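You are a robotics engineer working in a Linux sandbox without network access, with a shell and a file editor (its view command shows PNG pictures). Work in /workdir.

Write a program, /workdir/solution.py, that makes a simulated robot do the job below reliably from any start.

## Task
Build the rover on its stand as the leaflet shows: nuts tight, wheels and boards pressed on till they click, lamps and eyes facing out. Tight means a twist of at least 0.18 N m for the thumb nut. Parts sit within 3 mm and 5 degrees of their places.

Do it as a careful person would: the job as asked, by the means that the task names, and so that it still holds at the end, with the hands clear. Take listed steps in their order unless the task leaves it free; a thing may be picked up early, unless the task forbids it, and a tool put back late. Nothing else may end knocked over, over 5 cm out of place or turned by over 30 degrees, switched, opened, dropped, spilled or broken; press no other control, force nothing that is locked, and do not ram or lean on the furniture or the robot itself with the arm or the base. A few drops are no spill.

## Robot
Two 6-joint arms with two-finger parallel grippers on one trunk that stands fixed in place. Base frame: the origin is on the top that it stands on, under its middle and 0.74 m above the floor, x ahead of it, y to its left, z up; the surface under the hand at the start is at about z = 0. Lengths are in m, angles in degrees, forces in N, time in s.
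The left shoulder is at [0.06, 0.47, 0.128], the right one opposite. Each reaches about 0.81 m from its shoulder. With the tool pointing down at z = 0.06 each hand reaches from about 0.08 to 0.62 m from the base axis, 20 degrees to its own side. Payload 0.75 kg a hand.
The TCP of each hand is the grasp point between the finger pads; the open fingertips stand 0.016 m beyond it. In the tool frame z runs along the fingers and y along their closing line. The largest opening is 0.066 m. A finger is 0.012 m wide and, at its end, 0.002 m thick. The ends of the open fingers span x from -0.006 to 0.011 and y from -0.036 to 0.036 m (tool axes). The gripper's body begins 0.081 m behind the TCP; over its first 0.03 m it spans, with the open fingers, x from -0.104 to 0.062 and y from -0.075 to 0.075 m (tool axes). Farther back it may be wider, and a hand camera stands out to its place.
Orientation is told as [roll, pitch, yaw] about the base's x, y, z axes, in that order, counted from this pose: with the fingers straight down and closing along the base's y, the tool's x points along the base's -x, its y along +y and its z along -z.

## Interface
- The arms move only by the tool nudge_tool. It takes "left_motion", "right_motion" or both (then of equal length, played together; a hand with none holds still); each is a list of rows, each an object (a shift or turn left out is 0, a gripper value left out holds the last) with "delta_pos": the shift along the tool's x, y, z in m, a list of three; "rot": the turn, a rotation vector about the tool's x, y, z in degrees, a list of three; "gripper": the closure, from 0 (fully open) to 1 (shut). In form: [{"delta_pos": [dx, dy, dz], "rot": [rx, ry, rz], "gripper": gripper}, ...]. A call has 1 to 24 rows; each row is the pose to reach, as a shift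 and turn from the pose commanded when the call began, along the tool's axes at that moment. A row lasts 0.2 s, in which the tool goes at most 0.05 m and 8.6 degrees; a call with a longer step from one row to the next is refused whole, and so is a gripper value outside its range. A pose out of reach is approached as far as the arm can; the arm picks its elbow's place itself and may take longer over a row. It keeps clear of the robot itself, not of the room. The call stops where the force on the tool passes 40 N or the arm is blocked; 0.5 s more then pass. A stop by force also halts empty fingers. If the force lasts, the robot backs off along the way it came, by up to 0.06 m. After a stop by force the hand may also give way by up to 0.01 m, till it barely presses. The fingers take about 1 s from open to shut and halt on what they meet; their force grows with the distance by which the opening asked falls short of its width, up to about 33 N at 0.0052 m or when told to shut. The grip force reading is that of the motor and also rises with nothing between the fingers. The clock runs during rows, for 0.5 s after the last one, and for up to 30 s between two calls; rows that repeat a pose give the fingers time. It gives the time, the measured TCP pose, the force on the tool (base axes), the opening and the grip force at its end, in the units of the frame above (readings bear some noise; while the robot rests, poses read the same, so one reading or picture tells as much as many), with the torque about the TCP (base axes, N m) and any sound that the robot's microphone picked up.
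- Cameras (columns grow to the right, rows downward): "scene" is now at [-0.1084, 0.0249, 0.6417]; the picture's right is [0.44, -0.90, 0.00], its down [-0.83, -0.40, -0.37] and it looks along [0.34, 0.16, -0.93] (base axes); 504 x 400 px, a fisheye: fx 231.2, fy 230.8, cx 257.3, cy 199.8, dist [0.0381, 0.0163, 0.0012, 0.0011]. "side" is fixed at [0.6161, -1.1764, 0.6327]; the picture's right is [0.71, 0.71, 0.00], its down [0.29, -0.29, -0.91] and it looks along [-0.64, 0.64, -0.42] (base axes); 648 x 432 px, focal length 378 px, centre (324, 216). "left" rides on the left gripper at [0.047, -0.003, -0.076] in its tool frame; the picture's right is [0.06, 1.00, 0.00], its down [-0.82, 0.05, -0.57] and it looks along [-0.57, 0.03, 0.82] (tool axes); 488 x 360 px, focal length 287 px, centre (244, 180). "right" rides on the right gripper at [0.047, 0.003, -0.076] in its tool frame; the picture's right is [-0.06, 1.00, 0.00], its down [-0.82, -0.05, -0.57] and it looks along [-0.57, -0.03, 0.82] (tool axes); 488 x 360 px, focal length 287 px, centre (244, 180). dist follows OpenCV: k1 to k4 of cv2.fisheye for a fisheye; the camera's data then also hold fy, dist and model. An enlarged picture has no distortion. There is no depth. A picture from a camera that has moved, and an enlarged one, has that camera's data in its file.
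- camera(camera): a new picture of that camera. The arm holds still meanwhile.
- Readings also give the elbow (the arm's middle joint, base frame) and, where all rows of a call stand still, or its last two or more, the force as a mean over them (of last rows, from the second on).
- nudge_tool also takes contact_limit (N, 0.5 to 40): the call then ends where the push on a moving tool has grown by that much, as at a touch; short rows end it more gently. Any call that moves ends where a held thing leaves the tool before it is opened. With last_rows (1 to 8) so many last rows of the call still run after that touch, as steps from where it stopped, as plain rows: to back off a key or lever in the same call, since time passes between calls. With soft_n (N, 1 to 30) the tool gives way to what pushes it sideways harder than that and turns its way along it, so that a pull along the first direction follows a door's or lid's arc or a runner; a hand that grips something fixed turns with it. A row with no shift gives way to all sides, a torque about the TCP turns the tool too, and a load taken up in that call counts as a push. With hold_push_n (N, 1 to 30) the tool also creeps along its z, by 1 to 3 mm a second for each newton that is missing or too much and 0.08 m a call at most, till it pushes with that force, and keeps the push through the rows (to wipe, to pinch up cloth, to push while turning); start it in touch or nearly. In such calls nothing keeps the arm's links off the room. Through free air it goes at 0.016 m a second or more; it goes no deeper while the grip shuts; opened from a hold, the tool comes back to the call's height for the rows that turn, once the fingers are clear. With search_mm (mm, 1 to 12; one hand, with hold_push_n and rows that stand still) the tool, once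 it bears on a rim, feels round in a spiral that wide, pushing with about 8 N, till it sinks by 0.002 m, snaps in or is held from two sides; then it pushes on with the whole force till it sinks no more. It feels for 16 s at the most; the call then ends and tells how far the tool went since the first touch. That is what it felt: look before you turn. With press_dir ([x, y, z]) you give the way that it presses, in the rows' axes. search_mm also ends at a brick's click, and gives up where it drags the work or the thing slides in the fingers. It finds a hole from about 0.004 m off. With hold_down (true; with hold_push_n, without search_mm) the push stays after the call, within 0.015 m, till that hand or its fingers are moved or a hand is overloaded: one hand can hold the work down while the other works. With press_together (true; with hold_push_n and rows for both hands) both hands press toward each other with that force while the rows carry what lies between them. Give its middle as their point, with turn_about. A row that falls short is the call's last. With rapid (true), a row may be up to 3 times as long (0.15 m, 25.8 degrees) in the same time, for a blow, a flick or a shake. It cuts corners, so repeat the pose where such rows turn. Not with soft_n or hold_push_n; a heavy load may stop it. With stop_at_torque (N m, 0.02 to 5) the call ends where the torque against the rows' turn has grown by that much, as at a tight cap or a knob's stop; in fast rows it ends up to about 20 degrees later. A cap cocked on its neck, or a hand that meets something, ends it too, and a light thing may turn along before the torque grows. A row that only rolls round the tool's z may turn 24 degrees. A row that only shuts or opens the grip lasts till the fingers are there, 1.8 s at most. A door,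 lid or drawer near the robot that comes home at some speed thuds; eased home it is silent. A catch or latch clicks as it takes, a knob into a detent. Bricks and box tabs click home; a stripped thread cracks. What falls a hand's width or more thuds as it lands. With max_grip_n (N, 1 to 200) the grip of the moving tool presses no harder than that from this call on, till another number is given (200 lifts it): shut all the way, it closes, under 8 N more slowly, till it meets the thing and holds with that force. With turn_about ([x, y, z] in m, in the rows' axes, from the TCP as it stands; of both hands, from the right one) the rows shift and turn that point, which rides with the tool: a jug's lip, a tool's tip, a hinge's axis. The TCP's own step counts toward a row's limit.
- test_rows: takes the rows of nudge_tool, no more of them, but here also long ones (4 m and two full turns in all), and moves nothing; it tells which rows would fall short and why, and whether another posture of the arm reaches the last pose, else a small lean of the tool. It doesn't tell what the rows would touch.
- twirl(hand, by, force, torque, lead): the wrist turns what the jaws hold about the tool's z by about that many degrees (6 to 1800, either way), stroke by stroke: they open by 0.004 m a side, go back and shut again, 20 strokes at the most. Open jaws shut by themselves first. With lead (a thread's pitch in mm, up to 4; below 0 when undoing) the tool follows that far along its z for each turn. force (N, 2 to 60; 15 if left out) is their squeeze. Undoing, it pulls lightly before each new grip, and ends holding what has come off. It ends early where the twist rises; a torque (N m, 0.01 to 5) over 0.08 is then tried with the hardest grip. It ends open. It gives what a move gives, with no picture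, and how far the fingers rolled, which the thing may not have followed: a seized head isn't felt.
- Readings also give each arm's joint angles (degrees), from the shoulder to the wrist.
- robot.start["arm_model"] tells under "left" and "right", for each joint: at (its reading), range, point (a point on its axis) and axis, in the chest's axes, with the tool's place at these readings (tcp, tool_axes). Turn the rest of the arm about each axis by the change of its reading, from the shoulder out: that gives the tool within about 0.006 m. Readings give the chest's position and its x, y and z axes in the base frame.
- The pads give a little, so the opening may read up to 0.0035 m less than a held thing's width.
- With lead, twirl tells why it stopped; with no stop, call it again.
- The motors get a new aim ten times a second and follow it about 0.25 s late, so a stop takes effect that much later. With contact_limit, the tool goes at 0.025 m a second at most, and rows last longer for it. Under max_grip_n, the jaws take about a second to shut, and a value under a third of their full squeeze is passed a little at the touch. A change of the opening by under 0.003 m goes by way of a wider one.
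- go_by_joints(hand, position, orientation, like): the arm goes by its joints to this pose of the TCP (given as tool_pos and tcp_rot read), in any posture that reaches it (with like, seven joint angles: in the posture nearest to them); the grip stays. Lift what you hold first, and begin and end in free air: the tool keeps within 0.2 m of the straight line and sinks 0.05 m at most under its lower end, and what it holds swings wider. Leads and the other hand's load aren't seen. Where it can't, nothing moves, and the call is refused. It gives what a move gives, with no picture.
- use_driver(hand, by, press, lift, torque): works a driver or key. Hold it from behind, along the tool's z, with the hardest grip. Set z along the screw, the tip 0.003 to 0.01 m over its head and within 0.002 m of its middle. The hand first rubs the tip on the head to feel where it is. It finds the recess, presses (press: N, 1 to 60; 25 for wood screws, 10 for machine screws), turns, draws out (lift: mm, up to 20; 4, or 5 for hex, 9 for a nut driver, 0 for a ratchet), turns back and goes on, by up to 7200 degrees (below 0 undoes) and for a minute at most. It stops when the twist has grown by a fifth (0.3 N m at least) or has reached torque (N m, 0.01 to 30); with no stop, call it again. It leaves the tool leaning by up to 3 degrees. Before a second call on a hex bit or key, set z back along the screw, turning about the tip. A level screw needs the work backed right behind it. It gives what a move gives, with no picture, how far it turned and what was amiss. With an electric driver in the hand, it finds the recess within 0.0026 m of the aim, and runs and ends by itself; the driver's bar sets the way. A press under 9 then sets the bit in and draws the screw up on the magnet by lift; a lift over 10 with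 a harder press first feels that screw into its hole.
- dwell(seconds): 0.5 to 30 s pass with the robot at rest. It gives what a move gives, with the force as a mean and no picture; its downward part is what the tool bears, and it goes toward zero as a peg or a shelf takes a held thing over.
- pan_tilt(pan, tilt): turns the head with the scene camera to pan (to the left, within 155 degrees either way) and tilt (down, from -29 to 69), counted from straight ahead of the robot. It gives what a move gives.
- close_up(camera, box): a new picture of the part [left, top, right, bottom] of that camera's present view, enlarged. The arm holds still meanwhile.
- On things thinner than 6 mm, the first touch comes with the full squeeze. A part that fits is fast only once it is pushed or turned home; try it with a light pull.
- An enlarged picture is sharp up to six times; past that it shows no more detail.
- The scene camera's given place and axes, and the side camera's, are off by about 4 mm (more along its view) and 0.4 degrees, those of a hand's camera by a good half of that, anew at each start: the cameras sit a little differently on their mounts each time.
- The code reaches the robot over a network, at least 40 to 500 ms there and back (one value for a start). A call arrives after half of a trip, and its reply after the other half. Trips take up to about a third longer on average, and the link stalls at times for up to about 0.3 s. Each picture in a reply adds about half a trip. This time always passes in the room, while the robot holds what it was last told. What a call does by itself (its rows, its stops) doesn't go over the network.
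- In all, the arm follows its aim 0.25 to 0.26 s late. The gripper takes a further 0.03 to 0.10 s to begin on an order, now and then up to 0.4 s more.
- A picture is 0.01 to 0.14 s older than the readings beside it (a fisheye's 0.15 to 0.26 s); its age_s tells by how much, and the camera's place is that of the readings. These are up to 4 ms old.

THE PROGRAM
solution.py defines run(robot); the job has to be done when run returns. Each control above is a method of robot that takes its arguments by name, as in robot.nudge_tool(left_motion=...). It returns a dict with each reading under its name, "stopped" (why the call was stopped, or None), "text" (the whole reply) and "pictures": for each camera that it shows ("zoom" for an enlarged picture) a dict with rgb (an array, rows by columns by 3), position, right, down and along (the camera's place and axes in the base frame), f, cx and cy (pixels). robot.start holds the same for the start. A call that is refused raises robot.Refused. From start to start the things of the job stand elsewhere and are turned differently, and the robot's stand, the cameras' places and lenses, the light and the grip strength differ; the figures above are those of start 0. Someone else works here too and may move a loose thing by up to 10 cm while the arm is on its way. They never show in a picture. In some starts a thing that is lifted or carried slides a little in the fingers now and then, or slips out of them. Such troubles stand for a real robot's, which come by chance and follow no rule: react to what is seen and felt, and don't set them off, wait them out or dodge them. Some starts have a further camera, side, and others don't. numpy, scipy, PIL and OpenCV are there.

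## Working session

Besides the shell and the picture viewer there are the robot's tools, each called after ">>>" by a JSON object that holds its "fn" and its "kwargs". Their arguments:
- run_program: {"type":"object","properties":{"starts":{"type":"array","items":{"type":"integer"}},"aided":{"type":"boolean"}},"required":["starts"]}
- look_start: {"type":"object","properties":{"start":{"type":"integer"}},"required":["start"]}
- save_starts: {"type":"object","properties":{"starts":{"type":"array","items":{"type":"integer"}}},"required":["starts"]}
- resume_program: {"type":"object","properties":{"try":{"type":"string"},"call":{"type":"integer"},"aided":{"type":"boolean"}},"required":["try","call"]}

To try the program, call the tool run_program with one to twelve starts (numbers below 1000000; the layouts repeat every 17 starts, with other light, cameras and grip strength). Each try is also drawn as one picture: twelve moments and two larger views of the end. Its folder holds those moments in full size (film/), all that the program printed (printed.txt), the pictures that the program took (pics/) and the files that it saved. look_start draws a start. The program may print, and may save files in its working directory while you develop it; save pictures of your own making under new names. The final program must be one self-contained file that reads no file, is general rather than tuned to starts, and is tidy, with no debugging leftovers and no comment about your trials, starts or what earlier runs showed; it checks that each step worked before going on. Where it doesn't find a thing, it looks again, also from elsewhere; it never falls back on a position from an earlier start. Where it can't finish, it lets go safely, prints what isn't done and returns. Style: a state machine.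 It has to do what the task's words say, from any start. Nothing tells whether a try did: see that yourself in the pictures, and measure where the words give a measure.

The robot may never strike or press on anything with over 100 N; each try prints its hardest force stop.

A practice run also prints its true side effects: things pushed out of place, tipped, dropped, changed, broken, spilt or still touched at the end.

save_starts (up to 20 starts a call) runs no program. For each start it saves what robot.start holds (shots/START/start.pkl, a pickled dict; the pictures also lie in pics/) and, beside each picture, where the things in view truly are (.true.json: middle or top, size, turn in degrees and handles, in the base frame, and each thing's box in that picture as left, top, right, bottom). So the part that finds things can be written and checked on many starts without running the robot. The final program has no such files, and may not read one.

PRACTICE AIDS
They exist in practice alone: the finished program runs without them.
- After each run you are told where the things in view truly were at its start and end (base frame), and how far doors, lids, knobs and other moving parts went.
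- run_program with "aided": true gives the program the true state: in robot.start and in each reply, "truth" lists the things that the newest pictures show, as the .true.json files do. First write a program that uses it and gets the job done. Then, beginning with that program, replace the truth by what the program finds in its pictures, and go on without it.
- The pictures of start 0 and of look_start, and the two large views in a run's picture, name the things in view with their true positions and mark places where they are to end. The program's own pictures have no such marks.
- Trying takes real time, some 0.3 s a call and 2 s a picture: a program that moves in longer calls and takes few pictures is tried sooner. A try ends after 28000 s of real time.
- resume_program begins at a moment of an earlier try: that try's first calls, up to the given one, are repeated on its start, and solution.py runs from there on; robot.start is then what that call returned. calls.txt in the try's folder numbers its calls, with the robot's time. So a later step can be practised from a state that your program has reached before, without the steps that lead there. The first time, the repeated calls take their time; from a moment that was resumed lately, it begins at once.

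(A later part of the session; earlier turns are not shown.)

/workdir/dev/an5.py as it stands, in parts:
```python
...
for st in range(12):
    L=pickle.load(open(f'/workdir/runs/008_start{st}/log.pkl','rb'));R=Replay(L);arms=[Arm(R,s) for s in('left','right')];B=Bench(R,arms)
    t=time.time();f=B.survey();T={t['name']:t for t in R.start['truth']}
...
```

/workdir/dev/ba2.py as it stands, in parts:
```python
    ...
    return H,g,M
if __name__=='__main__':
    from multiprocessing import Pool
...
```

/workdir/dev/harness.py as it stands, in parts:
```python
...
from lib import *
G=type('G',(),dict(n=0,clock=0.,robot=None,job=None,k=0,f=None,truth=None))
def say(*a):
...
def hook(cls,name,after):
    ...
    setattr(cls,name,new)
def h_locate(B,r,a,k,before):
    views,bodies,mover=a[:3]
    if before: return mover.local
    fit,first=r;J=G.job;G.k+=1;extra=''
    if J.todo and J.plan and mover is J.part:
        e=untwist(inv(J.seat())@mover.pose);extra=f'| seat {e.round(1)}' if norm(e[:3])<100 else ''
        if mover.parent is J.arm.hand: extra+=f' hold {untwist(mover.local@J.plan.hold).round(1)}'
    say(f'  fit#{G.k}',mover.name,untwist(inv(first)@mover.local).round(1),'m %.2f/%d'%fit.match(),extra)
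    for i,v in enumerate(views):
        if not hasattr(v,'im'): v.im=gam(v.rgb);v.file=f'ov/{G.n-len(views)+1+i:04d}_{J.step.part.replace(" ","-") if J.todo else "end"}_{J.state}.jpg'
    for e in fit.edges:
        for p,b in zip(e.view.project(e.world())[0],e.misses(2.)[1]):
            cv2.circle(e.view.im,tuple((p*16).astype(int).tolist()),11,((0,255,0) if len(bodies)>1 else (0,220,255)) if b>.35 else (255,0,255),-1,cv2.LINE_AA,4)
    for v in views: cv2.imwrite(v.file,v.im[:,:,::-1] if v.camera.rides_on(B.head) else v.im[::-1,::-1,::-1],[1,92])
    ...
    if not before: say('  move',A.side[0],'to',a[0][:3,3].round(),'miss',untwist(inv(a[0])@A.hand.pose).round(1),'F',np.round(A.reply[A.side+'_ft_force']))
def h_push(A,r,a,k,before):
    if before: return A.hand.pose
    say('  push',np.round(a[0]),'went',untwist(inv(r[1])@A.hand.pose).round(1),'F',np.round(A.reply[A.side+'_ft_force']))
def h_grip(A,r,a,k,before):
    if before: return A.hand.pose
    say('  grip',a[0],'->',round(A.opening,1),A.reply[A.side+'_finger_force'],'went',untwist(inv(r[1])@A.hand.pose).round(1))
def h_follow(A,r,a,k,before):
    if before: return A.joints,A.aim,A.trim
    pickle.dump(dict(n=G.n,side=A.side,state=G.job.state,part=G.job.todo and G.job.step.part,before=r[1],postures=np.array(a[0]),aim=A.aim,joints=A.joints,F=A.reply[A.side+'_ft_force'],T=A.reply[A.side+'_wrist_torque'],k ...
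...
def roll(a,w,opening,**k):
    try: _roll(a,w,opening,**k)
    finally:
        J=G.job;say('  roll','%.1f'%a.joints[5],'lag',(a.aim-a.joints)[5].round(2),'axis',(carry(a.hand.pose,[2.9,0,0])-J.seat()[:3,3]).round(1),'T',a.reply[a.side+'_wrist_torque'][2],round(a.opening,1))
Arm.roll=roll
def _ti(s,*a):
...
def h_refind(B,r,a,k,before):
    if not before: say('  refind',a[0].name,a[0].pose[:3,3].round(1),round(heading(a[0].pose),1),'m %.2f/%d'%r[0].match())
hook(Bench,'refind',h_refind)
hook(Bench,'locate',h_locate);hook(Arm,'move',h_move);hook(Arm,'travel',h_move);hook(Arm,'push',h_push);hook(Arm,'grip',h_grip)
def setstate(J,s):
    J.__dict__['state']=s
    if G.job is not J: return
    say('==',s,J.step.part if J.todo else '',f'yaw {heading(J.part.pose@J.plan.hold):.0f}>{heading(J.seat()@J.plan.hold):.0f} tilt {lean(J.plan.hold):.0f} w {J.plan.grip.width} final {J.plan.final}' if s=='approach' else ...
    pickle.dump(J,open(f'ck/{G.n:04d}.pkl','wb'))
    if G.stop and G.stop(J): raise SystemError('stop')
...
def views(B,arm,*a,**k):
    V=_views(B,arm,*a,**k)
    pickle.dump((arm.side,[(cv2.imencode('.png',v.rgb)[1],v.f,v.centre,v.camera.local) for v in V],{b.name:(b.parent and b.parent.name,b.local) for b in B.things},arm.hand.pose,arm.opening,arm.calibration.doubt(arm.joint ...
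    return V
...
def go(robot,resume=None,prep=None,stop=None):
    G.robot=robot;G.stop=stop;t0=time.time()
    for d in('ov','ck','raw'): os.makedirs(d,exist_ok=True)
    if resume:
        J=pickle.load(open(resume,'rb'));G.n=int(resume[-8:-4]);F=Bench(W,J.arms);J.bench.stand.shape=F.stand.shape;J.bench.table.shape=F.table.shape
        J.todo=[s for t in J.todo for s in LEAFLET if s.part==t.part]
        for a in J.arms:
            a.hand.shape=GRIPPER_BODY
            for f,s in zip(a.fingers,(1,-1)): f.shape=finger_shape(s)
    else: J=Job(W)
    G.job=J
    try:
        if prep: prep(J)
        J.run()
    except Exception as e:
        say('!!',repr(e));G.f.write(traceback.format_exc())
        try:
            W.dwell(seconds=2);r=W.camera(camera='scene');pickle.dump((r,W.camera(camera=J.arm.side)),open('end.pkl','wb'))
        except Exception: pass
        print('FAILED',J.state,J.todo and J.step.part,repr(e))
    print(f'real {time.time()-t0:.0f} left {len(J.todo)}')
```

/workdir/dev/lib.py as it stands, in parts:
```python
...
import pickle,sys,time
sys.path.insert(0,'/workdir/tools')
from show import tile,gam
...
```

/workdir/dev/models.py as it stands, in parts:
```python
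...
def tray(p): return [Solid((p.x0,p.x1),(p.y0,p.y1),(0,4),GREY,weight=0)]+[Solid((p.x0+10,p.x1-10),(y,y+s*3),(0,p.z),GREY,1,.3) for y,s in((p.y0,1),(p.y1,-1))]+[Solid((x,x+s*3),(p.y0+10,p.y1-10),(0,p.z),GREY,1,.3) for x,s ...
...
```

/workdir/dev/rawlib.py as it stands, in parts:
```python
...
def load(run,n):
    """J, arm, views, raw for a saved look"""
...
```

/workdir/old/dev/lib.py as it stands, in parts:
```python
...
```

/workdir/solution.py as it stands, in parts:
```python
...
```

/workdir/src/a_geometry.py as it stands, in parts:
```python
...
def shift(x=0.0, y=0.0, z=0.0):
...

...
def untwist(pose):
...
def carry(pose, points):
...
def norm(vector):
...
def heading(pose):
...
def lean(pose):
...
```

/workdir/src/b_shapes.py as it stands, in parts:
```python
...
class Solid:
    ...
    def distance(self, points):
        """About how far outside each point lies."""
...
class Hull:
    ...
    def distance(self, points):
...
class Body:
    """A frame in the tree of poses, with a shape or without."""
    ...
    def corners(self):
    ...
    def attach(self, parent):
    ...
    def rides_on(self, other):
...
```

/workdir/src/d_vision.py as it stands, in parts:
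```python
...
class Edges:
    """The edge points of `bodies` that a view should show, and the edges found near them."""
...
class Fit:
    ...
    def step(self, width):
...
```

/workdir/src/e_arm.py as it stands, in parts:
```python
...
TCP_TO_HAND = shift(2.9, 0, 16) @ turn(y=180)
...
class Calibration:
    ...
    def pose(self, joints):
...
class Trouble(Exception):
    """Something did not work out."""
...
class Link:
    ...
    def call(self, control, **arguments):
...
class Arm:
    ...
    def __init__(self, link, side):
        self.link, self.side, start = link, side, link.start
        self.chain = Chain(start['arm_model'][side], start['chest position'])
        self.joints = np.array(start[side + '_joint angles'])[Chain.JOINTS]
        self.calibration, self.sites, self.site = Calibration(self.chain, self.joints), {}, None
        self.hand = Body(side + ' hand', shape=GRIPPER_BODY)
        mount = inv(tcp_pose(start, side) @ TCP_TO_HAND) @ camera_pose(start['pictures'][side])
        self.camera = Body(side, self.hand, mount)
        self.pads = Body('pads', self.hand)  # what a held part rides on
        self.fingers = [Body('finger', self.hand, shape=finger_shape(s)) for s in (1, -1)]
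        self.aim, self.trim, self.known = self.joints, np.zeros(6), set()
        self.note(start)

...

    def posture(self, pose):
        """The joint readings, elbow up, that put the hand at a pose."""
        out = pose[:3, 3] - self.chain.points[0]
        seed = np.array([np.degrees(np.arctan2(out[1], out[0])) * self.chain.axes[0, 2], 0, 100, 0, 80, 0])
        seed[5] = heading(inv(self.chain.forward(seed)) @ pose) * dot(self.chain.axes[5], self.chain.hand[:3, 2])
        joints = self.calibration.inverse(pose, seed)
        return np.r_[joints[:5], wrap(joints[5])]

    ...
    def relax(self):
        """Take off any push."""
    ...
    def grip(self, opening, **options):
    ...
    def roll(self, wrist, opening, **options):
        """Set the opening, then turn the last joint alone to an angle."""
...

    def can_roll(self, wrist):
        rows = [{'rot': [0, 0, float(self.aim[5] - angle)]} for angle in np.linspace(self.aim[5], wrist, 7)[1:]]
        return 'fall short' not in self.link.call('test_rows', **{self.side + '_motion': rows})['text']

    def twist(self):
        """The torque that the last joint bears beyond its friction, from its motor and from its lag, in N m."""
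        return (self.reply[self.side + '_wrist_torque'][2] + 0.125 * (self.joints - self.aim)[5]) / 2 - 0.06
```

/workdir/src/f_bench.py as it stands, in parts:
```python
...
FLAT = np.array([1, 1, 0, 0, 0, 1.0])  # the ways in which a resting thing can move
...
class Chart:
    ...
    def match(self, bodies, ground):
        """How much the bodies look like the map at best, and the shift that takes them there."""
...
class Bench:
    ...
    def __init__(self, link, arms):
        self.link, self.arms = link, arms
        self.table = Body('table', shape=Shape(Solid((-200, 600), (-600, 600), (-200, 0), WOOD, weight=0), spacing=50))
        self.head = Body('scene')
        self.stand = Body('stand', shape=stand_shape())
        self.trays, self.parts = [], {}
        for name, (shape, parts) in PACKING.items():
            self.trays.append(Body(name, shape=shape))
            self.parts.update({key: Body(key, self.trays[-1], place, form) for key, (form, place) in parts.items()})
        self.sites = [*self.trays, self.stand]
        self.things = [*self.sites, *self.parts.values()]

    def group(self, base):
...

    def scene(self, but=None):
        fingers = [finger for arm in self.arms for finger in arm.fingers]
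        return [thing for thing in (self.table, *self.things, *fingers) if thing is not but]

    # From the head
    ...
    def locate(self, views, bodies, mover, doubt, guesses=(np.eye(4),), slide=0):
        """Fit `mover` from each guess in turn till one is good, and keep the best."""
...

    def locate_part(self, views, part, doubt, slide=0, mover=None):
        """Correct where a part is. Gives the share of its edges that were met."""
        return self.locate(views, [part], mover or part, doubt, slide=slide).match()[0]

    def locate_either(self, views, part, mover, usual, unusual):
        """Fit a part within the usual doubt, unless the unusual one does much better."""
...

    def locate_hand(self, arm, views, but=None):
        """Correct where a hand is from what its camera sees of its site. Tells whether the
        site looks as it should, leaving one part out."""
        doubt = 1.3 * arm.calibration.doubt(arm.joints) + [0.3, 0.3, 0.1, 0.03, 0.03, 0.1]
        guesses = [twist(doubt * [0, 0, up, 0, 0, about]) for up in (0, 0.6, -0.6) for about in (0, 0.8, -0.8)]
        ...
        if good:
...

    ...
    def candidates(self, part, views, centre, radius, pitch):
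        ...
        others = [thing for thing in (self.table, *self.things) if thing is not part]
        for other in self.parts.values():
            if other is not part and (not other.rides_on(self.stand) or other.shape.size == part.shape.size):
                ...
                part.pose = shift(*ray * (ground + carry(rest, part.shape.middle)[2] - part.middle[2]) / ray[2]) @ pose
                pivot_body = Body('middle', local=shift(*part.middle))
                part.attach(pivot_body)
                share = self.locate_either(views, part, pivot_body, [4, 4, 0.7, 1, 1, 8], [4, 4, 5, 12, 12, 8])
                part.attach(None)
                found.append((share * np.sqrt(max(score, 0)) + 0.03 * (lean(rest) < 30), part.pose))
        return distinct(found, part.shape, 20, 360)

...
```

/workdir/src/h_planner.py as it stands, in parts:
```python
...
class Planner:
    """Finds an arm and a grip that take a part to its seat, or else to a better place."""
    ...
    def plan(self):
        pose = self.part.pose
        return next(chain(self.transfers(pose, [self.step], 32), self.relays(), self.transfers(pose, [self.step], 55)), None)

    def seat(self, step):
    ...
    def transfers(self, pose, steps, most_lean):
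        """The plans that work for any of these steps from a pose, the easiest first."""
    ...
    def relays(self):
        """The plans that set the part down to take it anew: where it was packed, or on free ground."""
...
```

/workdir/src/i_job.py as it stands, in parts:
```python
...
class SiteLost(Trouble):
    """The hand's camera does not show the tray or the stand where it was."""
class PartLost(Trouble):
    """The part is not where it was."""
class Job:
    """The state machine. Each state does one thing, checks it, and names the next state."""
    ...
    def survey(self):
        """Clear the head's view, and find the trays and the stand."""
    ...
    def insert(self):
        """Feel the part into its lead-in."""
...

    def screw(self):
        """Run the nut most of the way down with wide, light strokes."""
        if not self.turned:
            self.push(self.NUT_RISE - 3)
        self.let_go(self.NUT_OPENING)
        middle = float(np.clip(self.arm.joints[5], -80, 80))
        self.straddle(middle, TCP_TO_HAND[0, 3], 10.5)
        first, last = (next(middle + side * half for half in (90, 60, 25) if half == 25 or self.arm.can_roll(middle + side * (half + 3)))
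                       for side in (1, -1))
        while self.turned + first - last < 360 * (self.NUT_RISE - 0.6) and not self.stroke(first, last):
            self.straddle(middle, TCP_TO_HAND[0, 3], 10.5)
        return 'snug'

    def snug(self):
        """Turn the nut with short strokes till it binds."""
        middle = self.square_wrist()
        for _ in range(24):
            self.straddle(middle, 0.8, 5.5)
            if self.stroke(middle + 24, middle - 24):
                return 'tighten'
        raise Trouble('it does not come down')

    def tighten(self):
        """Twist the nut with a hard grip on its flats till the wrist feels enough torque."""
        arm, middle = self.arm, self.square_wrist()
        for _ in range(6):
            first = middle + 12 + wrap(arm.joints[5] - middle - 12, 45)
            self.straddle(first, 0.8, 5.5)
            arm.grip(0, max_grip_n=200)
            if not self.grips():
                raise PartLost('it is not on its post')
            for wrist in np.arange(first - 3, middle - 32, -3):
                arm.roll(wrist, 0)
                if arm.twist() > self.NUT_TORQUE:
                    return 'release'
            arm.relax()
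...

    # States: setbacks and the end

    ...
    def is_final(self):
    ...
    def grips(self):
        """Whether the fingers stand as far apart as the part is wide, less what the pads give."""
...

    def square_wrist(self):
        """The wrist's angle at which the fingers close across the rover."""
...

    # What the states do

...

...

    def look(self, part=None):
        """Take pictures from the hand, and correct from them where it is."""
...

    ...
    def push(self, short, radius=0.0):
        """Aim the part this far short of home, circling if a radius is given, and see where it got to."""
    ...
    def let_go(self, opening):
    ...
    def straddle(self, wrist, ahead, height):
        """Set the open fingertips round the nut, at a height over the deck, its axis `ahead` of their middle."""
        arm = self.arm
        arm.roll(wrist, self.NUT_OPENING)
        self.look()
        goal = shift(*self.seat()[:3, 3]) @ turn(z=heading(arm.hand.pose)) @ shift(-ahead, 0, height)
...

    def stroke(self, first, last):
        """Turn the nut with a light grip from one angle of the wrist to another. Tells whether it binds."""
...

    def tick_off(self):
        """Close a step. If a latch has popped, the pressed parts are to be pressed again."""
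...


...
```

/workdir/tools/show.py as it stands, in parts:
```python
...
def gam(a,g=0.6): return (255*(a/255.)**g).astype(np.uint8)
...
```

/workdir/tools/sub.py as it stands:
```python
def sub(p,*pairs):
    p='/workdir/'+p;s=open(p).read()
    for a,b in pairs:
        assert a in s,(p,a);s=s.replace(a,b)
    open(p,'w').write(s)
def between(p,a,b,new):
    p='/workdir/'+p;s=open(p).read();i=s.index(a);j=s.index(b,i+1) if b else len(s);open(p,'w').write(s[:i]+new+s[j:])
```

```bash
cd /workdir && cat > tmp/e.py <<'E'
import sys;sys.path.insert(0,'/workdir/tools')
from sub import *
between('src/i_job.py','    def screw(self):','    # States: setbacks','''    def screw(self):
        """Run the nut most of the way down with wide, light strokes."""
        arm = self.arm
        if not self.turned:
            self.push(self.NUT_RISE - 3)
        self.let_go(self.NUT_OPENING)
        middle = float(np.clip(arm.joints[5], -80, 80))
        self.straddle(middle, TCP_TO_HAND[0, 3], 10.5)
        first, last = arm.farthest_roll(90), arm.farthest_roll(-90)
        while self.turned + first - last < 360 * (self.NUT_RISE - 0.6):
            arm.roll(first, self.NUT_OPENING)
            arm.roll(last, 0, max_grip_n=10)
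            self.count_turn(first - last)
            if arm.twist() > 0.1:
                break
            self.straddle(middle, TCP_TO_HAND[0, 3], 10.5)
        return 'tighten'

    def tighten(self):
        """Turn the nut from flat to flat with a hard grip till the wrist feels enough torque."""
        arm = self.arm
        middle = float(np.clip(arm.posture(self.seat() @ self.plan.hold)[5], -148, 148))
        for _ in range(20):
            self.straddle(middle, 0.8, 5.5)
            arm.roll(middle + 22.5, self.NUT_OPENING)
            arm.grip(0, max_grip_n=200)
            for wrist in middle + np.arange(17.5, -23, -5):
                arm.roll(wrist, 0)
                self.count_turn(5)
                if arm.twist() > self.NUT_TORQUE:
                    return 'release'
            arm.relax()
        raise Trouble('it does not get tight')

''')
between('src/i_job.py','    def stroke(self','    def tick_off','''    def count_turn(self, angle):
        if not self.grips():
            raise PartLost('it is not on its post')
        self.turned += angle
        self.part.pose = self.seat() @ shift(z=max(0, self.NUT_RISE - self.turned / 360))

''')
between('src/i_job.py','    def square_wrist','    # What the states do','')
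between('src/i_job.py','    def look(self','        nod =','''    def look(self, part=None, shoved=False):
        """Take pictures from the hand, and correct from them where it is. After a shove, the stand may have slid."""
        bench = self.bench
        views = bench.views(self.arm, part)
        if shoved:
            bench.locate(views, bench.group(bench.stand), bench.stand, FLAT * 1.5, slide=10)
        if not bench.locate_hand(self.arm, views, self.part if self.todo else None):
            raise SiteLost('the hand does not see what it should')
        return views

    def check_hold(self, shoved=False):
        """Measure how the part sits in the fingers."""
        bench, part, pads = self.bench, self.part, self.arm.pads
        if not self.grips():
            raise PartLost('it has left the fingers')
        pads.local = self.held
        views = self.look(part, shoved)
''')
sub('src/i_job.py',("        arm.roll(wrist, self.NUT_OPENING)\n        self.look()","        arm.roll(wrist, self.NUT_OPENING)\n        self.look(shoved=True)"))
sub('src/h_planner.py',("        return next(chain(self.transfers(pose, [self.step], 32), self.relays(), self.transfers(pose, [self.step], 55)), None)",
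"        ways = self.transfers(pose, [self.step], 32), self.relays(), self.transfers(pose, [self.step], 55)\n        return next((plan for plans in ways for plan in plans), None)"))
between('src/e_arm.py','    def can_roll','    def twist','''    def farthest_roll(self, most):
        """The angle to which the last joint can go, by up to `most`, before the hand nears the robot's body."""
        for by in most, 0.7 * most, 0.4 * most:
            rows = [{'rot': [0, 0, float(-angle)]} for angle in np.linspace(0, by + 3 * np.sign(by), 7)[1:]]
            if 'fall short' not in self.link.call('test_rows', **{self.side + '_motion': rows})['text']:
                return self.aim[5] + by
        return self.aim[5] + 0.2 * most

''')
sub('src/e_arm.py',("        self.aim, self.trim, self.known =","        self.home = shift(340, np.sign(self.chain.points[0, 1]) * 380, 190)  # out of the head's view\n        self.aim, self.trim, self.known ="),
("    def posture(self, pose):","    def distance(self, pose):\n        return norm((pose[:3, 3] - self.chain.points[0])[:2])\n\n    def posture(self, pose):"))
between('src/f_bench.py','    def locate_part(self','    def locate_hand','''    def locate_part(self, views, part, usual, unusual=None):
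        """Correct where a part is within the usual doubt, unless the unusual one does much better.
        A doubt holds for the pads that hold the part, or else for level axes through its middle.
        Gives the share of the part's edges that were met."""
        base = mover = part.parent
        if all(base is not arm.pads for arm in self.arms):
            mover = Body('middle', local=shift(*part.middle))
        part.attach(mover)
        first, tried = mover.local, []
        for doubt, slide, handicap in (usual, 8, 0), (unusual, 22, 0.1):
            if doubt is not None and not (tried and tried[0][0] > 0.88):
                mover.local = first
                share = self.locate(views, [part], mover, doubt, slide=slide).match()[0]
                tried.append((share - handicap, share, mover.local))
        _, share, mover.local = max(tried, key=itemgetter(0))
        part.attach(base)
        return share

''')
sub('src/f_bench.py',("""                pivot_body = Body('middle', local=shift(*part.middle))
                part.attach(pivot_body)
                share = self.locate_either(views, part, pivot_body, [4, 4, 0.7, 1, 1, 8], [4, 4, 5, 12, 12, 8])
                part.attach(None)
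""","""                share = self.locate_part(views, part, [4, 4, 0.7, 1, 1, 8], [4, 4, 5, 12, 12, 8])
"""),
("""        self.things = [*self.sites, *self.parts.values()]
""","""        self.things = [*self.sites, *self.parts]
        self.named = {thing.name: thing for thing in self.things}
"""),
("self.trays, self.parts = [], {}","self.trays, self.parts = [], []"),
("self.parts.update({key: Body(key, self.trays[-1], place, form) for key, (form, place) in parts.items()})","self.parts += [Body(key, self.trays[-1], place, form) for key, (form, place) in parts.items()]"),
("for other in self.parts.values():","for other in self.parts:"),
("    def scene(self, but=None):\n        fingers = [finger for arm in self.arms for finger in arm.fingers]\n        return [thing for thing in (self.table, *self.things, *fingers) if thing is not but]\n",
'''    def packed(self, part):
        """Where a part lay in its tray."""
        return next(self.named[tray].pose @ parts[part.name][1] for tray, (_, parts) in PACKING.items() if part.name in parts)

    def top(self, site):
        return max(thing.corners[:, 2].max() for thing in self.group(site))

    def ground(self, spot):
        """The height of the table or of a tray's floor."""
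        return TRAY_FLOOR * any(tray.shape.distance(carry(inv(tray.pose), [[*spot, 1]]), 1) < 0 for tray in self.trays)

    def scene(self):
        return [self.table, *self.things, *(finger for arm in self.arms for finger in arm.fingers)]
'''))
between('dev/harness.py','def h_locate','    for i,v in enumerate','''def h_locate(B,r,a,k,before):
    views,bodies,mover=a[:3]
    if before: return mover.local
    fit,first=r;J=G.job;G.k+=1;extra=''
    if G.quiet: return
    if J.todo and J.plan and bodies==[J.part]:
        P=J.part;e=untwist(inv(J.seat())@P.pose);extra=f'| seat {e.round(1)}' if norm(e[:3])<100 else ''
        if P.rides_on(J.arm.hand): extra+=f' hold {untwist(inv(J.arm.hand.pose)@P.pose@J.plan.hold).round(1)}'
    say(f'  fit#{G.k}',mover.name,untwist(inv(first)@mover.local).round(1),'m %.2f/%d'%fit.match(),extra)
''')
between('dev/harness.py','def h_push','def h_grip','''def h_wiggle(A,r,a,k,before):
    if before: return A.hand.pose
    say('  wiggle',a[2],'went',untwist(inv(r[1])@A.hand.pose).round(1),'F',np.round(A.reply[A.side+'_ft_force']))
''')
between('dev/harness.py','def h_follow','_roll=','''def h_cand(B,r,a,k,before):
    G.quiet=before
    if before: return time.time()
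    part,views=a[:2];keep=part.pose
    say('  candidates %.0fs'%(time.time()-r[1]),*[f'{s:.2f} {carry(p,part.shape.middle).round()} {untwist(p)[3:].round()};' for s,p in r[0][:4]])
    pickle.dump((G.job,a),open(f'raw/cand{G.n:04d}.pk','wb'))
    im=gam(views[0].rgb)
    for (s,p),c in zip(r[0],((0,255,0),(0,220,255),(255,0,255))):
        part.pose=p;e=Edges(views[0],[part],[part],3)
        for q in e.pixels: cv2.circle(im,tuple((q*16).astype(int).tolist()),8,c,-1,cv2.LINE_AA,4)
    part.pose=keep;cv2.imwrite(f'ov/{G.n:04d}_cand.jpg',im[:,:,::-1])
hook(Bench,'candidates',h_cand)
''')
sub('dev/harness.py',("f=None,truth=None","f=None,truth=None,quiet=False"),("'m %.2f/%d'%r[0].match())\nhook(Bench,'refind'","r[0])\nhook(Bench,'refind'"),("hook(Arm,'push',h_push)","hook(Arm,'wiggle',h_wiggle)"),
("J.step.part.replace","J.todo[0].part.replace"),
("say('==',s,J.step.part if J.todo else '',f'yaw","say('==',s,J.todo[0].part if J.todo else '',f'{J.arm.side[0]} yaw"),("final {J.plan.final}'","{J.plan.step.finish if J.is_final() else J.seat()[:3,3].round()}'"),
("G.job.todo and G.job.step.part,G.truth","G.job.todo and G.job.todo[0].part,G.truth"),("{b.name:(b.parent and b.parent.name,b.local) for b in B.things}","{b.name:(b.parent and b.parent.name,b.local) for b in B.things+[arm.pads]}"),
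("J.todo and J.step.part,repr(e)","J.todo and J.todo[0].part,repr(e)"),
("        J.todo=[s for t in J.todo for s in LEAFLET if s.part==t.part]\n","        fin=J.plan and J.todo and J.is_final();J.todo=[t if t.finish=='squeeze' else s for t in J.todo for s in LEAFLET if s.part==t.part]\n        if fin: J.plan.step=J.todo[0]\n"),
("round(a.opening,1))\nArm.roll","round(a.twist(),2),round(a.opening,1))\nArm.roll"))
E
python3 tmp/e.py && cat > dev/dry.py <<'E'
# plan every step offline on logged surveys
from lib import *
class Replay:
    Refused=KeyError
    def __init__(s,L): s.L=L;s.start=L[0][2];s.i=2
    def camera(s,**k): s.i+=1;return s.L[s.i-1][2]
    close_up=camera
    def test_rows(s,**k): return {'text':'every'}
def job(st):
    L=pickle.load(open(f'/workdir/runs/008_start{st}/log.pkl','rb'));J=Job(Replay(L));assert J.bench.survey();return J
def solve(J,step):
    o='';part=J.bench.named[step.part]
    for _ in range(4):
        p=Planner(J.bench,step).plan()
        if not p: o+='NONE';break
        part.local=part.local@p.like;a=part.pose@p.hold;part.parent=J.bench.named[p.step.base];part.local=p.step.seat;b=part.pose@p.hold
        o+=f'{p.arm.side[0]}{heading(a):.0f}/{lean(a):.0f}>{heading(b):.0f}/{lean(b):.0f}'.replace('/0','')+('' if p.width==step.grips[0].width else '*')
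        if p.step is step: break
        o+='@%.0f,%.0f;'%tuple(part.pose[:2,3])
    part.parent=J.bench.named[step.base];part.local=step.seat
    return o
if __name__=='__main__':
  for st in map(int,sys.argv[1:]):
    J=job(st);t=time.time();o=[''.join(w[:3] for w in s.part.split())+':'+solve(J,s) for s in LEAFLET]
    print(st,'%.0fs'%(time.time()-t),' '.join(o),flush=True)
E
cd dev && ls ../runs | grep 008 | tr '\n' ' '; timeout 500 python3 dry.py 0 1 2 3
```

```text
008_start0 008_start1 008_start10 008_start11 008_start2 008_start3 008_start4 008_start5 008_start6 008_start7 008_start8 008_start9 0 2s cha:l-8>-35 rigmot:r-2>-35 lefmot:r-2>-35 rigwhe:r88>55 lefwhe:r88>55 reaspa:l-8>55 frospa:l-8>10 bat:l-98/8>55/7 dec:l-8>-35 reanut:l-8>-35 fronut:l-8>-35 com:r-2>-35 greboa:r-2>-35 purboa:r-2>-35 bluboa:r-2>-35 lefligbar:r-2>-125 rigligbar:r-2>55 ranfin:r-2>-35
1 2s cha:l-9>3 rigmot:r9>3 lefmot:r9>3 rigwhe:r-81>-87 lefwhe:r-81>-87 reaspa:l-9>3 frospa:l-9>3 bat:l-99/7>-87/8 dec:l-9>3 reanut:l-9>3 fronut:l-9>3 com:r9>3 greboa:r9>3 purboa:r9>3 bluboa:r9>3 lefligbar:r9>-87 rigligbar:r9>93 ranfin:r9>3
2 2s cha:l4>11 rigmot:r-3>11 lefmot:r-3>11 rigwhe:r-93>-79 lefwhe:r-93>-79 reaspa:l4>11 frospa:l4>11 bat:l-86>-79 dec:l4>11 reanut:l4>11 fronut:l4>11 com:r-3>11 greboa:r-3>11 purboa:r-3>11 bluboa:r-3>11 lefligbar:r-3>-79 rigligbar:r-3>101 ranfin:r-3>11
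3 2s cha:l-1>-7 rigmot:r-3>-7 lefmot:r-3>-7 rigwhe:r87>83 lefwhe:r87>83 reaspa:l-1>-7 frospa:l-1>-7 bat:l-91/8>83/8 dec:l-1>-7 reanut:l-1>-7 fronut:l-1>-7 com:r-3>-7 greboa:r-3>-7 purboa:r-3>-7 bluboa:r-3>-7 lefligbar:r177>83 rigligbar:r-3>83 ranfin:r-3>-7
```

```bash
cd /workdir/dev && timeout 500 python3 dry.py 4 5 6 7 8 9 10 11 | tr ' ' '\n' | grep -E '^[0-9]+s?$|@|NONE|\*|/' | tr '\n' ' '; cd ..; cat > tools/stub.py <<'E'
import sys
sys.path.insert(0,'/workdir/dev')
import harness
def run(robot): harness.go(robot)
E
cp tools/stub.py solution.py
```

```text
4 1s 5 2s 6 2s 7 2s 8 1s bat:l-95/7>-75/8 9 1s bat:l-86/7>78/7 10 1s bat:l-91/8>-70/7 11 1s bat:l-87/7>-72/7 
```

>>> {"fn": "run_program", "kwargs": {"starts": [1,2,3,4,5,9,10,16], "aided": true}}

```text
start 1: the program ran to its end; ended at 25 s after 29 calls; force stops 0; side effects: none; picture: runs/021_start1/film.png
truly, at the start (base frame, m): build stand middle [0.176, -0.01, 0.02], turned -86.0 degrees; rover chassis middle [0.186, 0.279, 0.04], turned -99.0 degrees; battery pack middle [0.047, 0.317, 0.019], turned -99.0 degrees; rover deck middle [0.168, 0.177, 0.019], turned -99.0 degrees; range finder middle [0.077, -0.324, 0.018], turned -81.0 degrees; drive motor middle [0.226, -0.247, 0.015], turned 9.0 degrees; deck spacer middle [0.011, 0.244, 0.021], turned -99.0 degrees; light bar middle [0.015, -0.232, 0.013], turned -171.0 degrees; drive motor middle [0.216, -0.186, 0.015], turned 9.0 degrees; deck spacer middle [0.003, 0.192, 0.021], turned -99.0 degrees; light bar middle [0.029, -0.321, 0.013], turned -171.0 degrees; drive wheel middle [0.147, -0.33, 0.034], turned 9.0 degrees; drive wheel middle [0.236, -0.316, 0.034], turned 9.0 degrees; thumb nut middle [0.059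, 0.236, 0.011], turned -99.0 degrees; thumb nut middle [0.051, 0.185, 0.011], turned -99.0 degrees; computer module middle [0.128, -0.19, 0.012], turned -81.0 degrees
truly, at the end (base frame, m): build stand middle [0.176, -0.01, 0.02], turned -86.0 degrees; rover chassis middle [0.186, 0.279, 0.04], turned -99.0 degrees; battery pack middle [0.047, 0.317, 0.019], turned -99.0 degrees; rover deck middle [0.168, 0.177, 0.019], turned -99.0 degrees; range finder middle [0.077, -0.324, 0.018], turned -81.0 degrees; drive motor middle [0.226, -0.247, 0.015], turned 9.0 degrees; deck spacer middle [0.011, 0.244, 0.021], turned -99.0 degrees; light bar middle [0.015, -0.232, 0.013], turned -171.0 degrees; drive motor middle [0.216, -0.186, 0.015], turned 9.0 degrees; deck spacer middle [0.003, 0.192, 0.021], turned -99.0 degrees; light bar middle [0.029, -0.321, 0.013], turned -171.0 degrees; drive wheel middle [0.147, -0.33, 0.034], turned 9.0 degrees; drive wheel middle [0.236, -0.316, 0.034], turned 9.0 degrees; thumb nut middle [0.059, 0.236, 0.011], turned -99.0 degrees; thumb nut middle [0.051, 0.185, 0.011], turned -99.0 degrees; computer module middle [0.128, -0.19, 0.012], turned -81.0 degrees
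FAILED approach chassis AttributeError("'Plan' object has no attribute 'grip'")
real 37 left 18

start 2: the program ran to its end; ended at 37 s after 29 calls; force stops 0; side effects: none; picture: runs/021_start2/film.png
truly, at the start (base frame, m): build stand middle [0.192, 0.02, 0.02], turned -79.0 degrees; rover chassis middle [0.194, 0.277, 0.04], turned -86.0 degrees; battery pack middle [0.05, 0.285, 0.019], turned -86.0 degrees; rover deck middle [0.199, 0.174, 0.019], turned -86.0 degrees; range finder middle [0.075, -0.316, 0.018], turned -93.0 degrees; drive motor middle [0.235, -0.271, 0.015], turned -3.0 degrees; deck spacer middle [0.031, 0.205, 0.021], turned -86.0 degrees; light bar middle [0.032, -0.214, 0.013], turned 177.0 degrees; drive motor middle [0.238, -0.209, 0.015], turned -3.0 degrees; deck spacer middle [0.034, 0.153, 0.021], turned -86.0 degrees; light bar middle [0.028, -0.304, 0.013], turned 177.0 degrees; drive wheel middle [0.142, -0.336, 0.034], turned -3.0 degrees; drive wheel middle [0.232, -0.34, 0.034], turned -3.0 degrees; thumb nut middle [0.079, 0.209, 0.011], turned -86.0 degrees; thumb nut middle [0.082, 0.157, 0.011], turned -86.0 degrees; computer module middle [0.151, -0.195, 0.012], turned -93.0 degrees
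truly, at the end (base frame, m): build stand middle [0.192, 0.02, 0.02], turned -79.0 degrees; rover chassis middle [0.194, 0.277, 0.04], turned -86.0 degrees; battery pack middle [0.05, 0.285, 0.019], turned -86.0 degrees; rover deck middle [0.199, 0.174, 0.019], turned -86.0 degrees; range finder middle [0.075, -0.316, 0.018], turned -93.0 degrees; drive motor middle [0.235, -0.271, 0.015], turned -3.0 degrees; deck spacer middle [0.031, 0.205, 0.021], turned -86.0 degrees; light bar middle [0.032, -0.214, 0.013], turned 177.0 degrees; drive motor middle [0.238, -0.209, 0.015], turned -3.0 degrees; deck spacer middle [0.034, 0.153, 0.021], turned -86.0 degrees; light bar middle [0.028, -0.304, 0.013], turned 177.0 degrees; drive wheel middle [0.142, -0.336, 0.034], turned -3.0 degrees; drive wheel middle [0.232, -0.34, 0.034], turned -3.0 degrees; thumb nut middle [0.079, 0.209, 0.011], turned -86.0 degrees; thumb nut middle [0.082, 0.157, 0.011], turned -86.0 degrees; computer module middle [0.151, -0.195, 0.012], turned -93.0 degrees
FAILED approach chassis AttributeError("'Plan' object has no attribute 'grip'")
real 44 left 18

start 3: the program ran to its end; ended at 32 s after 29 calls; force stops 0; side effects: none; picture: runs/021_start3/film.png
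truly, at the start (base frame, m): build stand middle [0.153, -0.048, 0.02], turned -97.0 degrees; rover chassis middle [0.193, 0.282, 0.04], turned -91.0 degrees; battery pack middle [0.051, 0.301, 0.019], turned -91.0 degrees; rover deck middle [0.19, 0.179, 0.019], turned -91.0 degrees; range finder middle [0.061, -0.33, 0.018], turned -93.0 degrees; drive motor middle [0.223, -0.286, 0.015], turned -3.0 degrees; deck spacer middle [0.025, 0.224, 0.021], turned -91.0 degrees; light bar middle [0.02, -0.227, 0.013], turned 177.0 degrees; drive motor middle [0.226, -0.225, 0.015], turned -3.0 degrees; deck spacer middle [0.024, 0.172, 0.021], turned -91.0 degrees; light bar middle [0.014, -0.317, 0.013], turned 177.0 degrees; drive wheel middle [0.128, -0.35, 0.034], turned -3.0 degrees; drive wheel middle [0.218, -0.356, 0.034], turned -3.0 degrees; thumb nut middle [0.073, 0.223, 0.011], turned -91.0 degrees; thumb nut middle [0.072, 0.171, 0.011], turned -91.0 degrees; computer module middle [0.139, -0.21, 0.012], turned -93.0 degrees
truly, at the end (base frame, m): build stand middle [0.153, -0.048, 0.02], turned -97.0 degrees; rover chassis middle [0.193, 0.282, 0.04], turned -91.0 degrees; battery pack middle [0.051, 0.301, 0.019], turned -91.0 degrees; rover deck middle [0.19, 0.179, 0.019], turned -91.0 degrees; range finder middle [0.061, -0.33, 0.018], turned -93.0 degrees; drive motor middle [0.223, -0.286, 0.015], turned -3.0 degrees; deck spacer middle [0.025, 0.224, 0.021], turned -91.0 degrees; light bar middle [0.02, -0.227, 0.013], turned 177.0 degrees; drive motor middle [0.226, -0.225, 0.015], turned -3.0 degrees; deck spacer middle [0.024, 0.172, 0.021], turned -91.0 degrees; light bar middle [0.014, -0.317, 0.013], turned 177.0 degrees; drive wheel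 middle [0.128, -0.35, 0.034], turned -3.0 degrees; drive wheel middle [0.218, -0.356, 0.034], turned -3.0 degrees; thumb nut middle [0.073, 0.223, 0.011], turned -91.0 degrees; thumb nut middle [0.072, 0.171, 0.011], turned -91.0 degrees; computer module middle [0.139, -0.21, 0.012], turned -93.0 degrees
FAILED approach chassis AttributeError("'Plan' object has no attribute 'grip'")
real 45 left 18

start 4: the program ran to its end; ended at 30 s after 29 calls; force stops 0; side effects: none; picture: runs/021_start4/film.png
truly, at the start (base frame, m): build stand middle [0.157, -0.038, 0.02], turned -59.0 degrees; rover chassis middle [0.168, 0.292, 0.04], turned -85.0 degrees; battery pack middle [0.024, 0.296, 0.019], turned -85.0 degrees; rover deck middle [0.176, 0.19, 0.019], turned -85.0 degrees; range finder middle [0.068, -0.327, 0.018], turned -84.0 degrees; drive motor middle [0.221, -0.26, 0.015], turned 6.0 degrees; deck spacer middle [0.007, 0.216, 0.021], turned -85.0 degrees; light bar middle [0.012, -0.232, 0.013], turned -174.0 degrees; drive motor middle [0.215, -0.198, 0.015], turned 6.0 degrees; deck spacer middle [0.012, 0.164, 0.021], turned -85.0 degrees; light bar middle [0.02, -0.322, 0.013], turned -174.0 degrees; drive wheel middle [0.138, -0.337, 0.034], turned 6.0 degrees; drive wheel middle [0.227, -0.329, 0.034], turned 6.0 degrees; thumb nut middle [0.055, 0.221, 0.011], turned -85.0 degrees; thumb nut middle [0.059, 0.169, 0.011], turned -85.0 degrees; computer module middle [0.127, -0.197, 0.012], turned -84.0 degrees
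truly, at the end (base frame, m): build stand middle [0.157, -0.038, 0.02], turned -59.0 degrees; rover chassis middle [0.168, 0.292, 0.04], turned -85.0 degrees; battery pack middle [0.024, 0.296, 0.019], turned -85.0 degrees; rover deck middle [0.176, 0.19, 0.019], turned -85.0 degrees; range finder middle [0.068, -0.327, 0.018], turned -84.0 degrees; drive motor middle [0.221, -0.26, 0.015], turned 6.0 degrees; deck spacer middle [0.007, 0.216, 0.021], turned -85.0 degrees; light bar middle [0.012, -0.232, 0.013], turned -174.0 degrees; drive motor middle [0.215, -0.198, 0.015], turned 6.0 degrees; deck spacer middle [0.012, 0.164, 0.021], turned -85.0 degrees; light bar middle [0.02, -0.322, 0.013], turned -174.0 degrees; drive wheel middle [0.138, -0.337, 0.034], turned 6.0 degrees; drive wheel middle [0.227, -0.329, 0.034], turned 6.0 degrees; thumb nut middle [0.055, 0.221, 0.011], turned -85.0 degrees; thumb nut middle [0.059, 0.169, 0.011], turned -85.0 degrees; computer module middle [0.127, -0.197, 0.012], turned -84.0 degrees
FAILED approach chassis AttributeError("'Plan' object has no attribute 'grip'")
real 41 left 18

start 5: the program ran to its end; ended at 45 s after 45 calls; force stops 0; side effects: none; picture: runs/021_start5/film.png
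truly, at the start (base frame, m): build stand middle [0.199, 0.023, 0.02], turned -101.0 degrees; rover chassis middle [0.168, 0.283, 0.04], turned -91.0 degrees; battery pack middle [0.025, 0.304, 0.019], turned -91.0 degrees; rover deck middle [0.164, 0.18, 0.019], turned -91.0 degrees; range finder middle [0.078, -0.324, 0.018], turned -89.0 degrees; drive motor middle [0.235, -0.268, 0.015], turned 1.0 degrees; deck spacer middle [-0.001, 0.226, 0.021], turned -91.0 degrees; light bar middle [0.028, -0.225, 0.013], turned -179.0 degrees; drive motor middle [0.234, -0.206, 0.015], turned 1.0 degrees; deck spacer middle [-0.002, 0.174, 0.021], turned -91.0 degrees; light bar middle [0.03, -0.315, 0.013], turned -179.0 degrees; drive wheel middle [0.146, -0.339, 0.034], turned 1.0 degrees; drive wheel middle [0.236, -0.338, 0.034], turned 1.0 degrees; thumb nut middle [0.047, 0.225, 0.011], turned -91.0 degrees; thumb nut middle [0.046, 0.173, 0.011], turned -91.0 degrees; computer module middle [0.145, -0.198, 0.012], turned -89.0 degrees
truly, at the end (base frame, m): build stand middle [0.157, -0.058, 0.02], turned -101.0 degrees; rover chassis middle [0.168, 0.283, 0.04], turned -91.0 degrees; battery pack middle [0.025, 0.304, 0.019], turned -91.0 degrees; rover deck middle [0.164, 0.18, 0.019], turned -91.0 degrees; range finder middle [0.078, -0.324, 0.018], turned -89.0 degrees; drive motor middle [0.235, -0.268, 0.015], turned 1.0 degrees; deck spacer middle [-0.001, 0.226, 0.021], turned -91.0 degrees; light bar middle [0.028, -0.225, 0.013], turned -179.0 degrees; drive motor middle [0.234, -0.206, 0.015], turned 1.0 degrees; deck spacer middle [-0.002, 0.174, 0.021], turned -91.0 degrees; light bar middle [0.03, -0.315, 0.013], turned -179.0 degrees;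 drive wheel middle [0.146, -0.339, 0.034], turned 1.0 degrees; drive wheel middle [0.236, -0.338, 0.034], turned 1.0 degrees; thumb nut middle [0.047, 0.225, 0.011], turned -91.0 degrees; thumb nut middle [0.046, 0.173, 0.011], turned -91.0 degrees; computer module middle [0.145, -0.198, 0.012], turned -89.0 degrees
FAILED approach chassis AttributeError("'Plan' object has no attribute 'grip'")
real 67 left 18

start 9: the program ran to its end; ended at 26 s after 29 calls; force stops 0; side effects: none; picture: runs/021_start9/film.png
truly, at the start (base frame, m): build stand middle [0.198, 0.017, 0.02], turned -102.0 degrees; rover chassis middle [0.179, 0.304, 0.04], turned -86.0 degrees; battery pack middle [0.036, 0.312, 0.019], turned -86.0 degrees; rover deck middle [0.184, 0.201, 0.019], turned -86.0 degrees; range finder middle [0.064, -0.326, 0.018], turned -94.0 degrees; drive motor middle [0.225, -0.284, 0.015], turned -4.0 degrees; deck spacer middle [0.017, 0.232, 0.021], turned -86.0 degrees; light bar middle [0.023, -0.223, 0.013], turned 176.0 degrees; drive motor middle [0.229, -0.222, 0.015], turned -4.0 degrees; deck spacer middle [0.02, 0.18, 0.021], turned -86.0 degrees; light bar middle [0.017, -0.312, 0.013], turned 176.0 degrees; drive wheel middle [0.13, -0.347, 0.034], turned -4.0 degrees; drive wheel middle [0.22, -0.353, 0.034], turned -4.0 degrees; thumb nut middle [0.064, 0.235, 0.011], turned -86.0 degrees; thumb nut middle [0.068, 0.183, 0.011], turned -86.0 degrees; computer module middle [0.142, -0.207, 0.012], turned -94.0 degrees
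truly, at the end (base frame, m): build stand middle [0.198, 0.017, 0.02], turned -102.0 degrees; rover chassis middle [0.179, 0.304, 0.04], turned -86.0 degrees; battery pack middle [0.036, 0.312, 0.019], turned -86.0 degrees; rover deck middle [0.184, 0.201, 0.019], turned -86.0 degrees; range finder middle [0.064, -0.326, 0.018], turned -94.0 degrees; drive motor middle [0.225, -0.284, 0.015], turned -4.0 degrees; deck spacer middle [0.017, 0.232, 0.021], turned -86.0 degrees; light bar middle [0.023, -0.223, 0.013], turned 176.0 degrees; drive motor middle [0.229, -0.222, 0.015], turned -4.0 degrees; deck spacer middle [0.02, 0.18, 0.021], turned -86.0 degrees; light bar middle [0.017, -0.312, 0.013], turned 176.0 degrees; drive wheel middle [0.13, -0.347, 0.034], turned -4.0 degrees; drive wheel middle [0.22, -0.353, 0.034], turned -4.0 degrees; thumb nut middle [0.064, 0.235, 0.011], turned -86.0 degrees; thumb nut middle [0.068, 0.183, 0.011], turned -86.0 degrees; computer module middle [0.142, -0.207, 0.012], turned -94.0 degrees
FAILED approach chassis AttributeError("'Plan' object has no attribute 'grip'")
real 43 left 18

start 10: the program ran to its end; ended at 27 s after 29 calls; force stops 0; side effects: none; picture: runs/021_start10/film.png
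truly, at the start (base frame, m): build stand middle [0.168, -0.039, 0.02], turned -70.0 degrees; rover chassis middle [0.191, 0.297, 0.04], turned -90.0 degrees; battery pack middle [0.048, 0.314, 0.019], turned -90.0 degrees; rover deck middle [0.189, 0.194, 0.019], turned -90.0 degrees; range finder middle [0.089, -0.326, 0.018], turned -90.0 degrees; drive motor middle [0.247, -0.273, 0.015], turned 0.0 degrees; deck spacer middle [0.024, 0.236, 0.021], turned -90.0 degrees; light bar middle [0.041, -0.226, 0.013], turned -180.0 degrees; drive motor middle [0.247, -0.211, 0.015], turned 0.0 degrees; deck spacer middle [0.024, 0.184, 0.021], turned -90.0 degrees; light bar middle [0.041, -0.316, 0.013], turned -180.0 degrees; drive wheel middle [0.156, -0.342, 0.034], turned 0.0 degrees; drive wheel middle [0.246, -0.342, 0.034], turned 0.0 degrees; thumb nut middle [0.072, 0.236, 0.011], turned -90.0 degrees; thumb nut middle [0.072, 0.184, 0.011], turned -90.0 degrees; computer module middle [0.159, -0.201, 0.012], turned -90.0 degrees
truly, at the end (base frame, m): build stand middle [0.168, -0.039, 0.02], turned -70.0 degrees; rover chassis middle [0.191, 0.297, 0.04], turned -90.0 degrees; battery pack middle [0.048, 0.314, 0.019], turned -90.0 degrees; rover deck middle [0.189, 0.194, 0.019], turned -90.0 degrees; range finder middle [0.089, -0.326, 0.018], turned -90.0 degrees; drive motor middle [0.247, -0.273, 0.015], turned 0.0 degrees; deck spacer middle [0.024, 0.236, 0.021], turned -90.0 degrees; light bar middle [0.041, -0.226, 0.013], turned -180.0 degrees; drive motor middle [0.247, -0.211, 0.015], turned 0.0 degrees; deck spacer middle [0.024, 0.184, 0.021], turned -90.0 degrees; light bar middle [0.041, -0.316, 0.013], turned -180.0 degrees; drive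 wheel middle [0.156, -0.342, 0.034], turned 0.0 degrees; drive wheel middle [0.246, -0.342, 0.034], turned 0.0 degrees; thumb nut middle [0.072, 0.236, 0.011], turned -90.0 degrees; thumb nut middle [0.072, 0.184, 0.011], turned -90.0 degrees; computer module middle [0.159, -0.201, 0.012], turned -90.0 degrees
FAILED approach chassis AttributeError("'Plan' object has no attribute 'grip'")
real 38 left 18

start 16: the program ran to its end; ended at 48 s after 45 calls; force stops 0; side effects: none; picture: runs/021_start16/film.png
truly, at the start (base frame, m): build stand middle [0.144, -0.021, 0.02], turned -101.0 degrees; rover chassis middle [0.177, 0.288, 0.04], turned -80.0 degrees; battery pack middle [0.033, 0.28, 0.019], turned -80.0 degrees; rover deck middle [0.193, 0.186, 0.019], turned -80.0 degrees; range finder middle [0.061, -0.316, 0.018], turned -97.0 degrees; drive motor middle [0.225, -0.284, 0.015], turned -7.0 degrees; deck spacer middle [0.023, 0.199, 0.021], turned -80.0 degrees; light bar middle [0.026, -0.211, 0.013], turned 173.0 degrees; drive motor middle [0.232, -0.222, 0.015], turned -7.0 degrees; deck spacer middle [0.032, 0.148, 0.021], turned -80.0 degrees; light bar middle [0.015, -0.301, 0.013], turned 173.0 degrees; drive wheel middle [0.126, -0.341, 0.034], turned -7.0 degrees; drive wheel middle [0.216, -0.353, 0.034], turned -7.0 degrees; thumb nut middle [0.07, 0.207, 0.011], turned -80.0 degrees; thumb nut middle [0.079, 0.156, 0.011], turned -80.0 degrees; computer module middle [0.146, -0.202, 0.012], turned -97.0 degrees
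truly, at the end (base frame, m): build stand middle [0.233, -0.041, 0.02], turned -95.0 degrees; rover chassis middle [0.177, 0.288, 0.04], turned -80.0 degrees; battery pack middle [0.033, 0.28, 0.019], turned -80.0 degrees; rover deck middle [0.193, 0.186, 0.019], turned -80.0 degrees; range finder middle [0.061, -0.316, 0.018], turned -97.0 degrees; drive motor middle [0.225, -0.284, 0.015], turned -7.0 degrees; deck spacer middle [0.023, 0.199, 0.021], turned -80.0 degrees; light bar middle [0.026, -0.211, 0.013], turned 173.0 degrees; drive motor middle [0.232, -0.222, 0.015], turned -7.0 degrees; deck spacer middle [0.032, 0.148, 0.021], turned -80.0 degrees; light bar middle [0.015, -0.301, 0.013], turned 173.0 degrees; drive wheel middle [0.126, -0.341, 0.034], turned -7.0 degrees; drive wheel middle [0.216, -0.353, 0.034], turned -7.0 degrees; thumb nut middle [0.07, 0.207, 0.011], turned -80.0 degrees; thumb nut middle [0.079, 0.156, 0.011], turned -80.0 degrees; computer module middle [0.146, -0.202, 0.012], turned -97.0 degrees
FAILED approach chassis AttributeError("'Plan' object has no attribute 'grip'")
real 69 left 18
```

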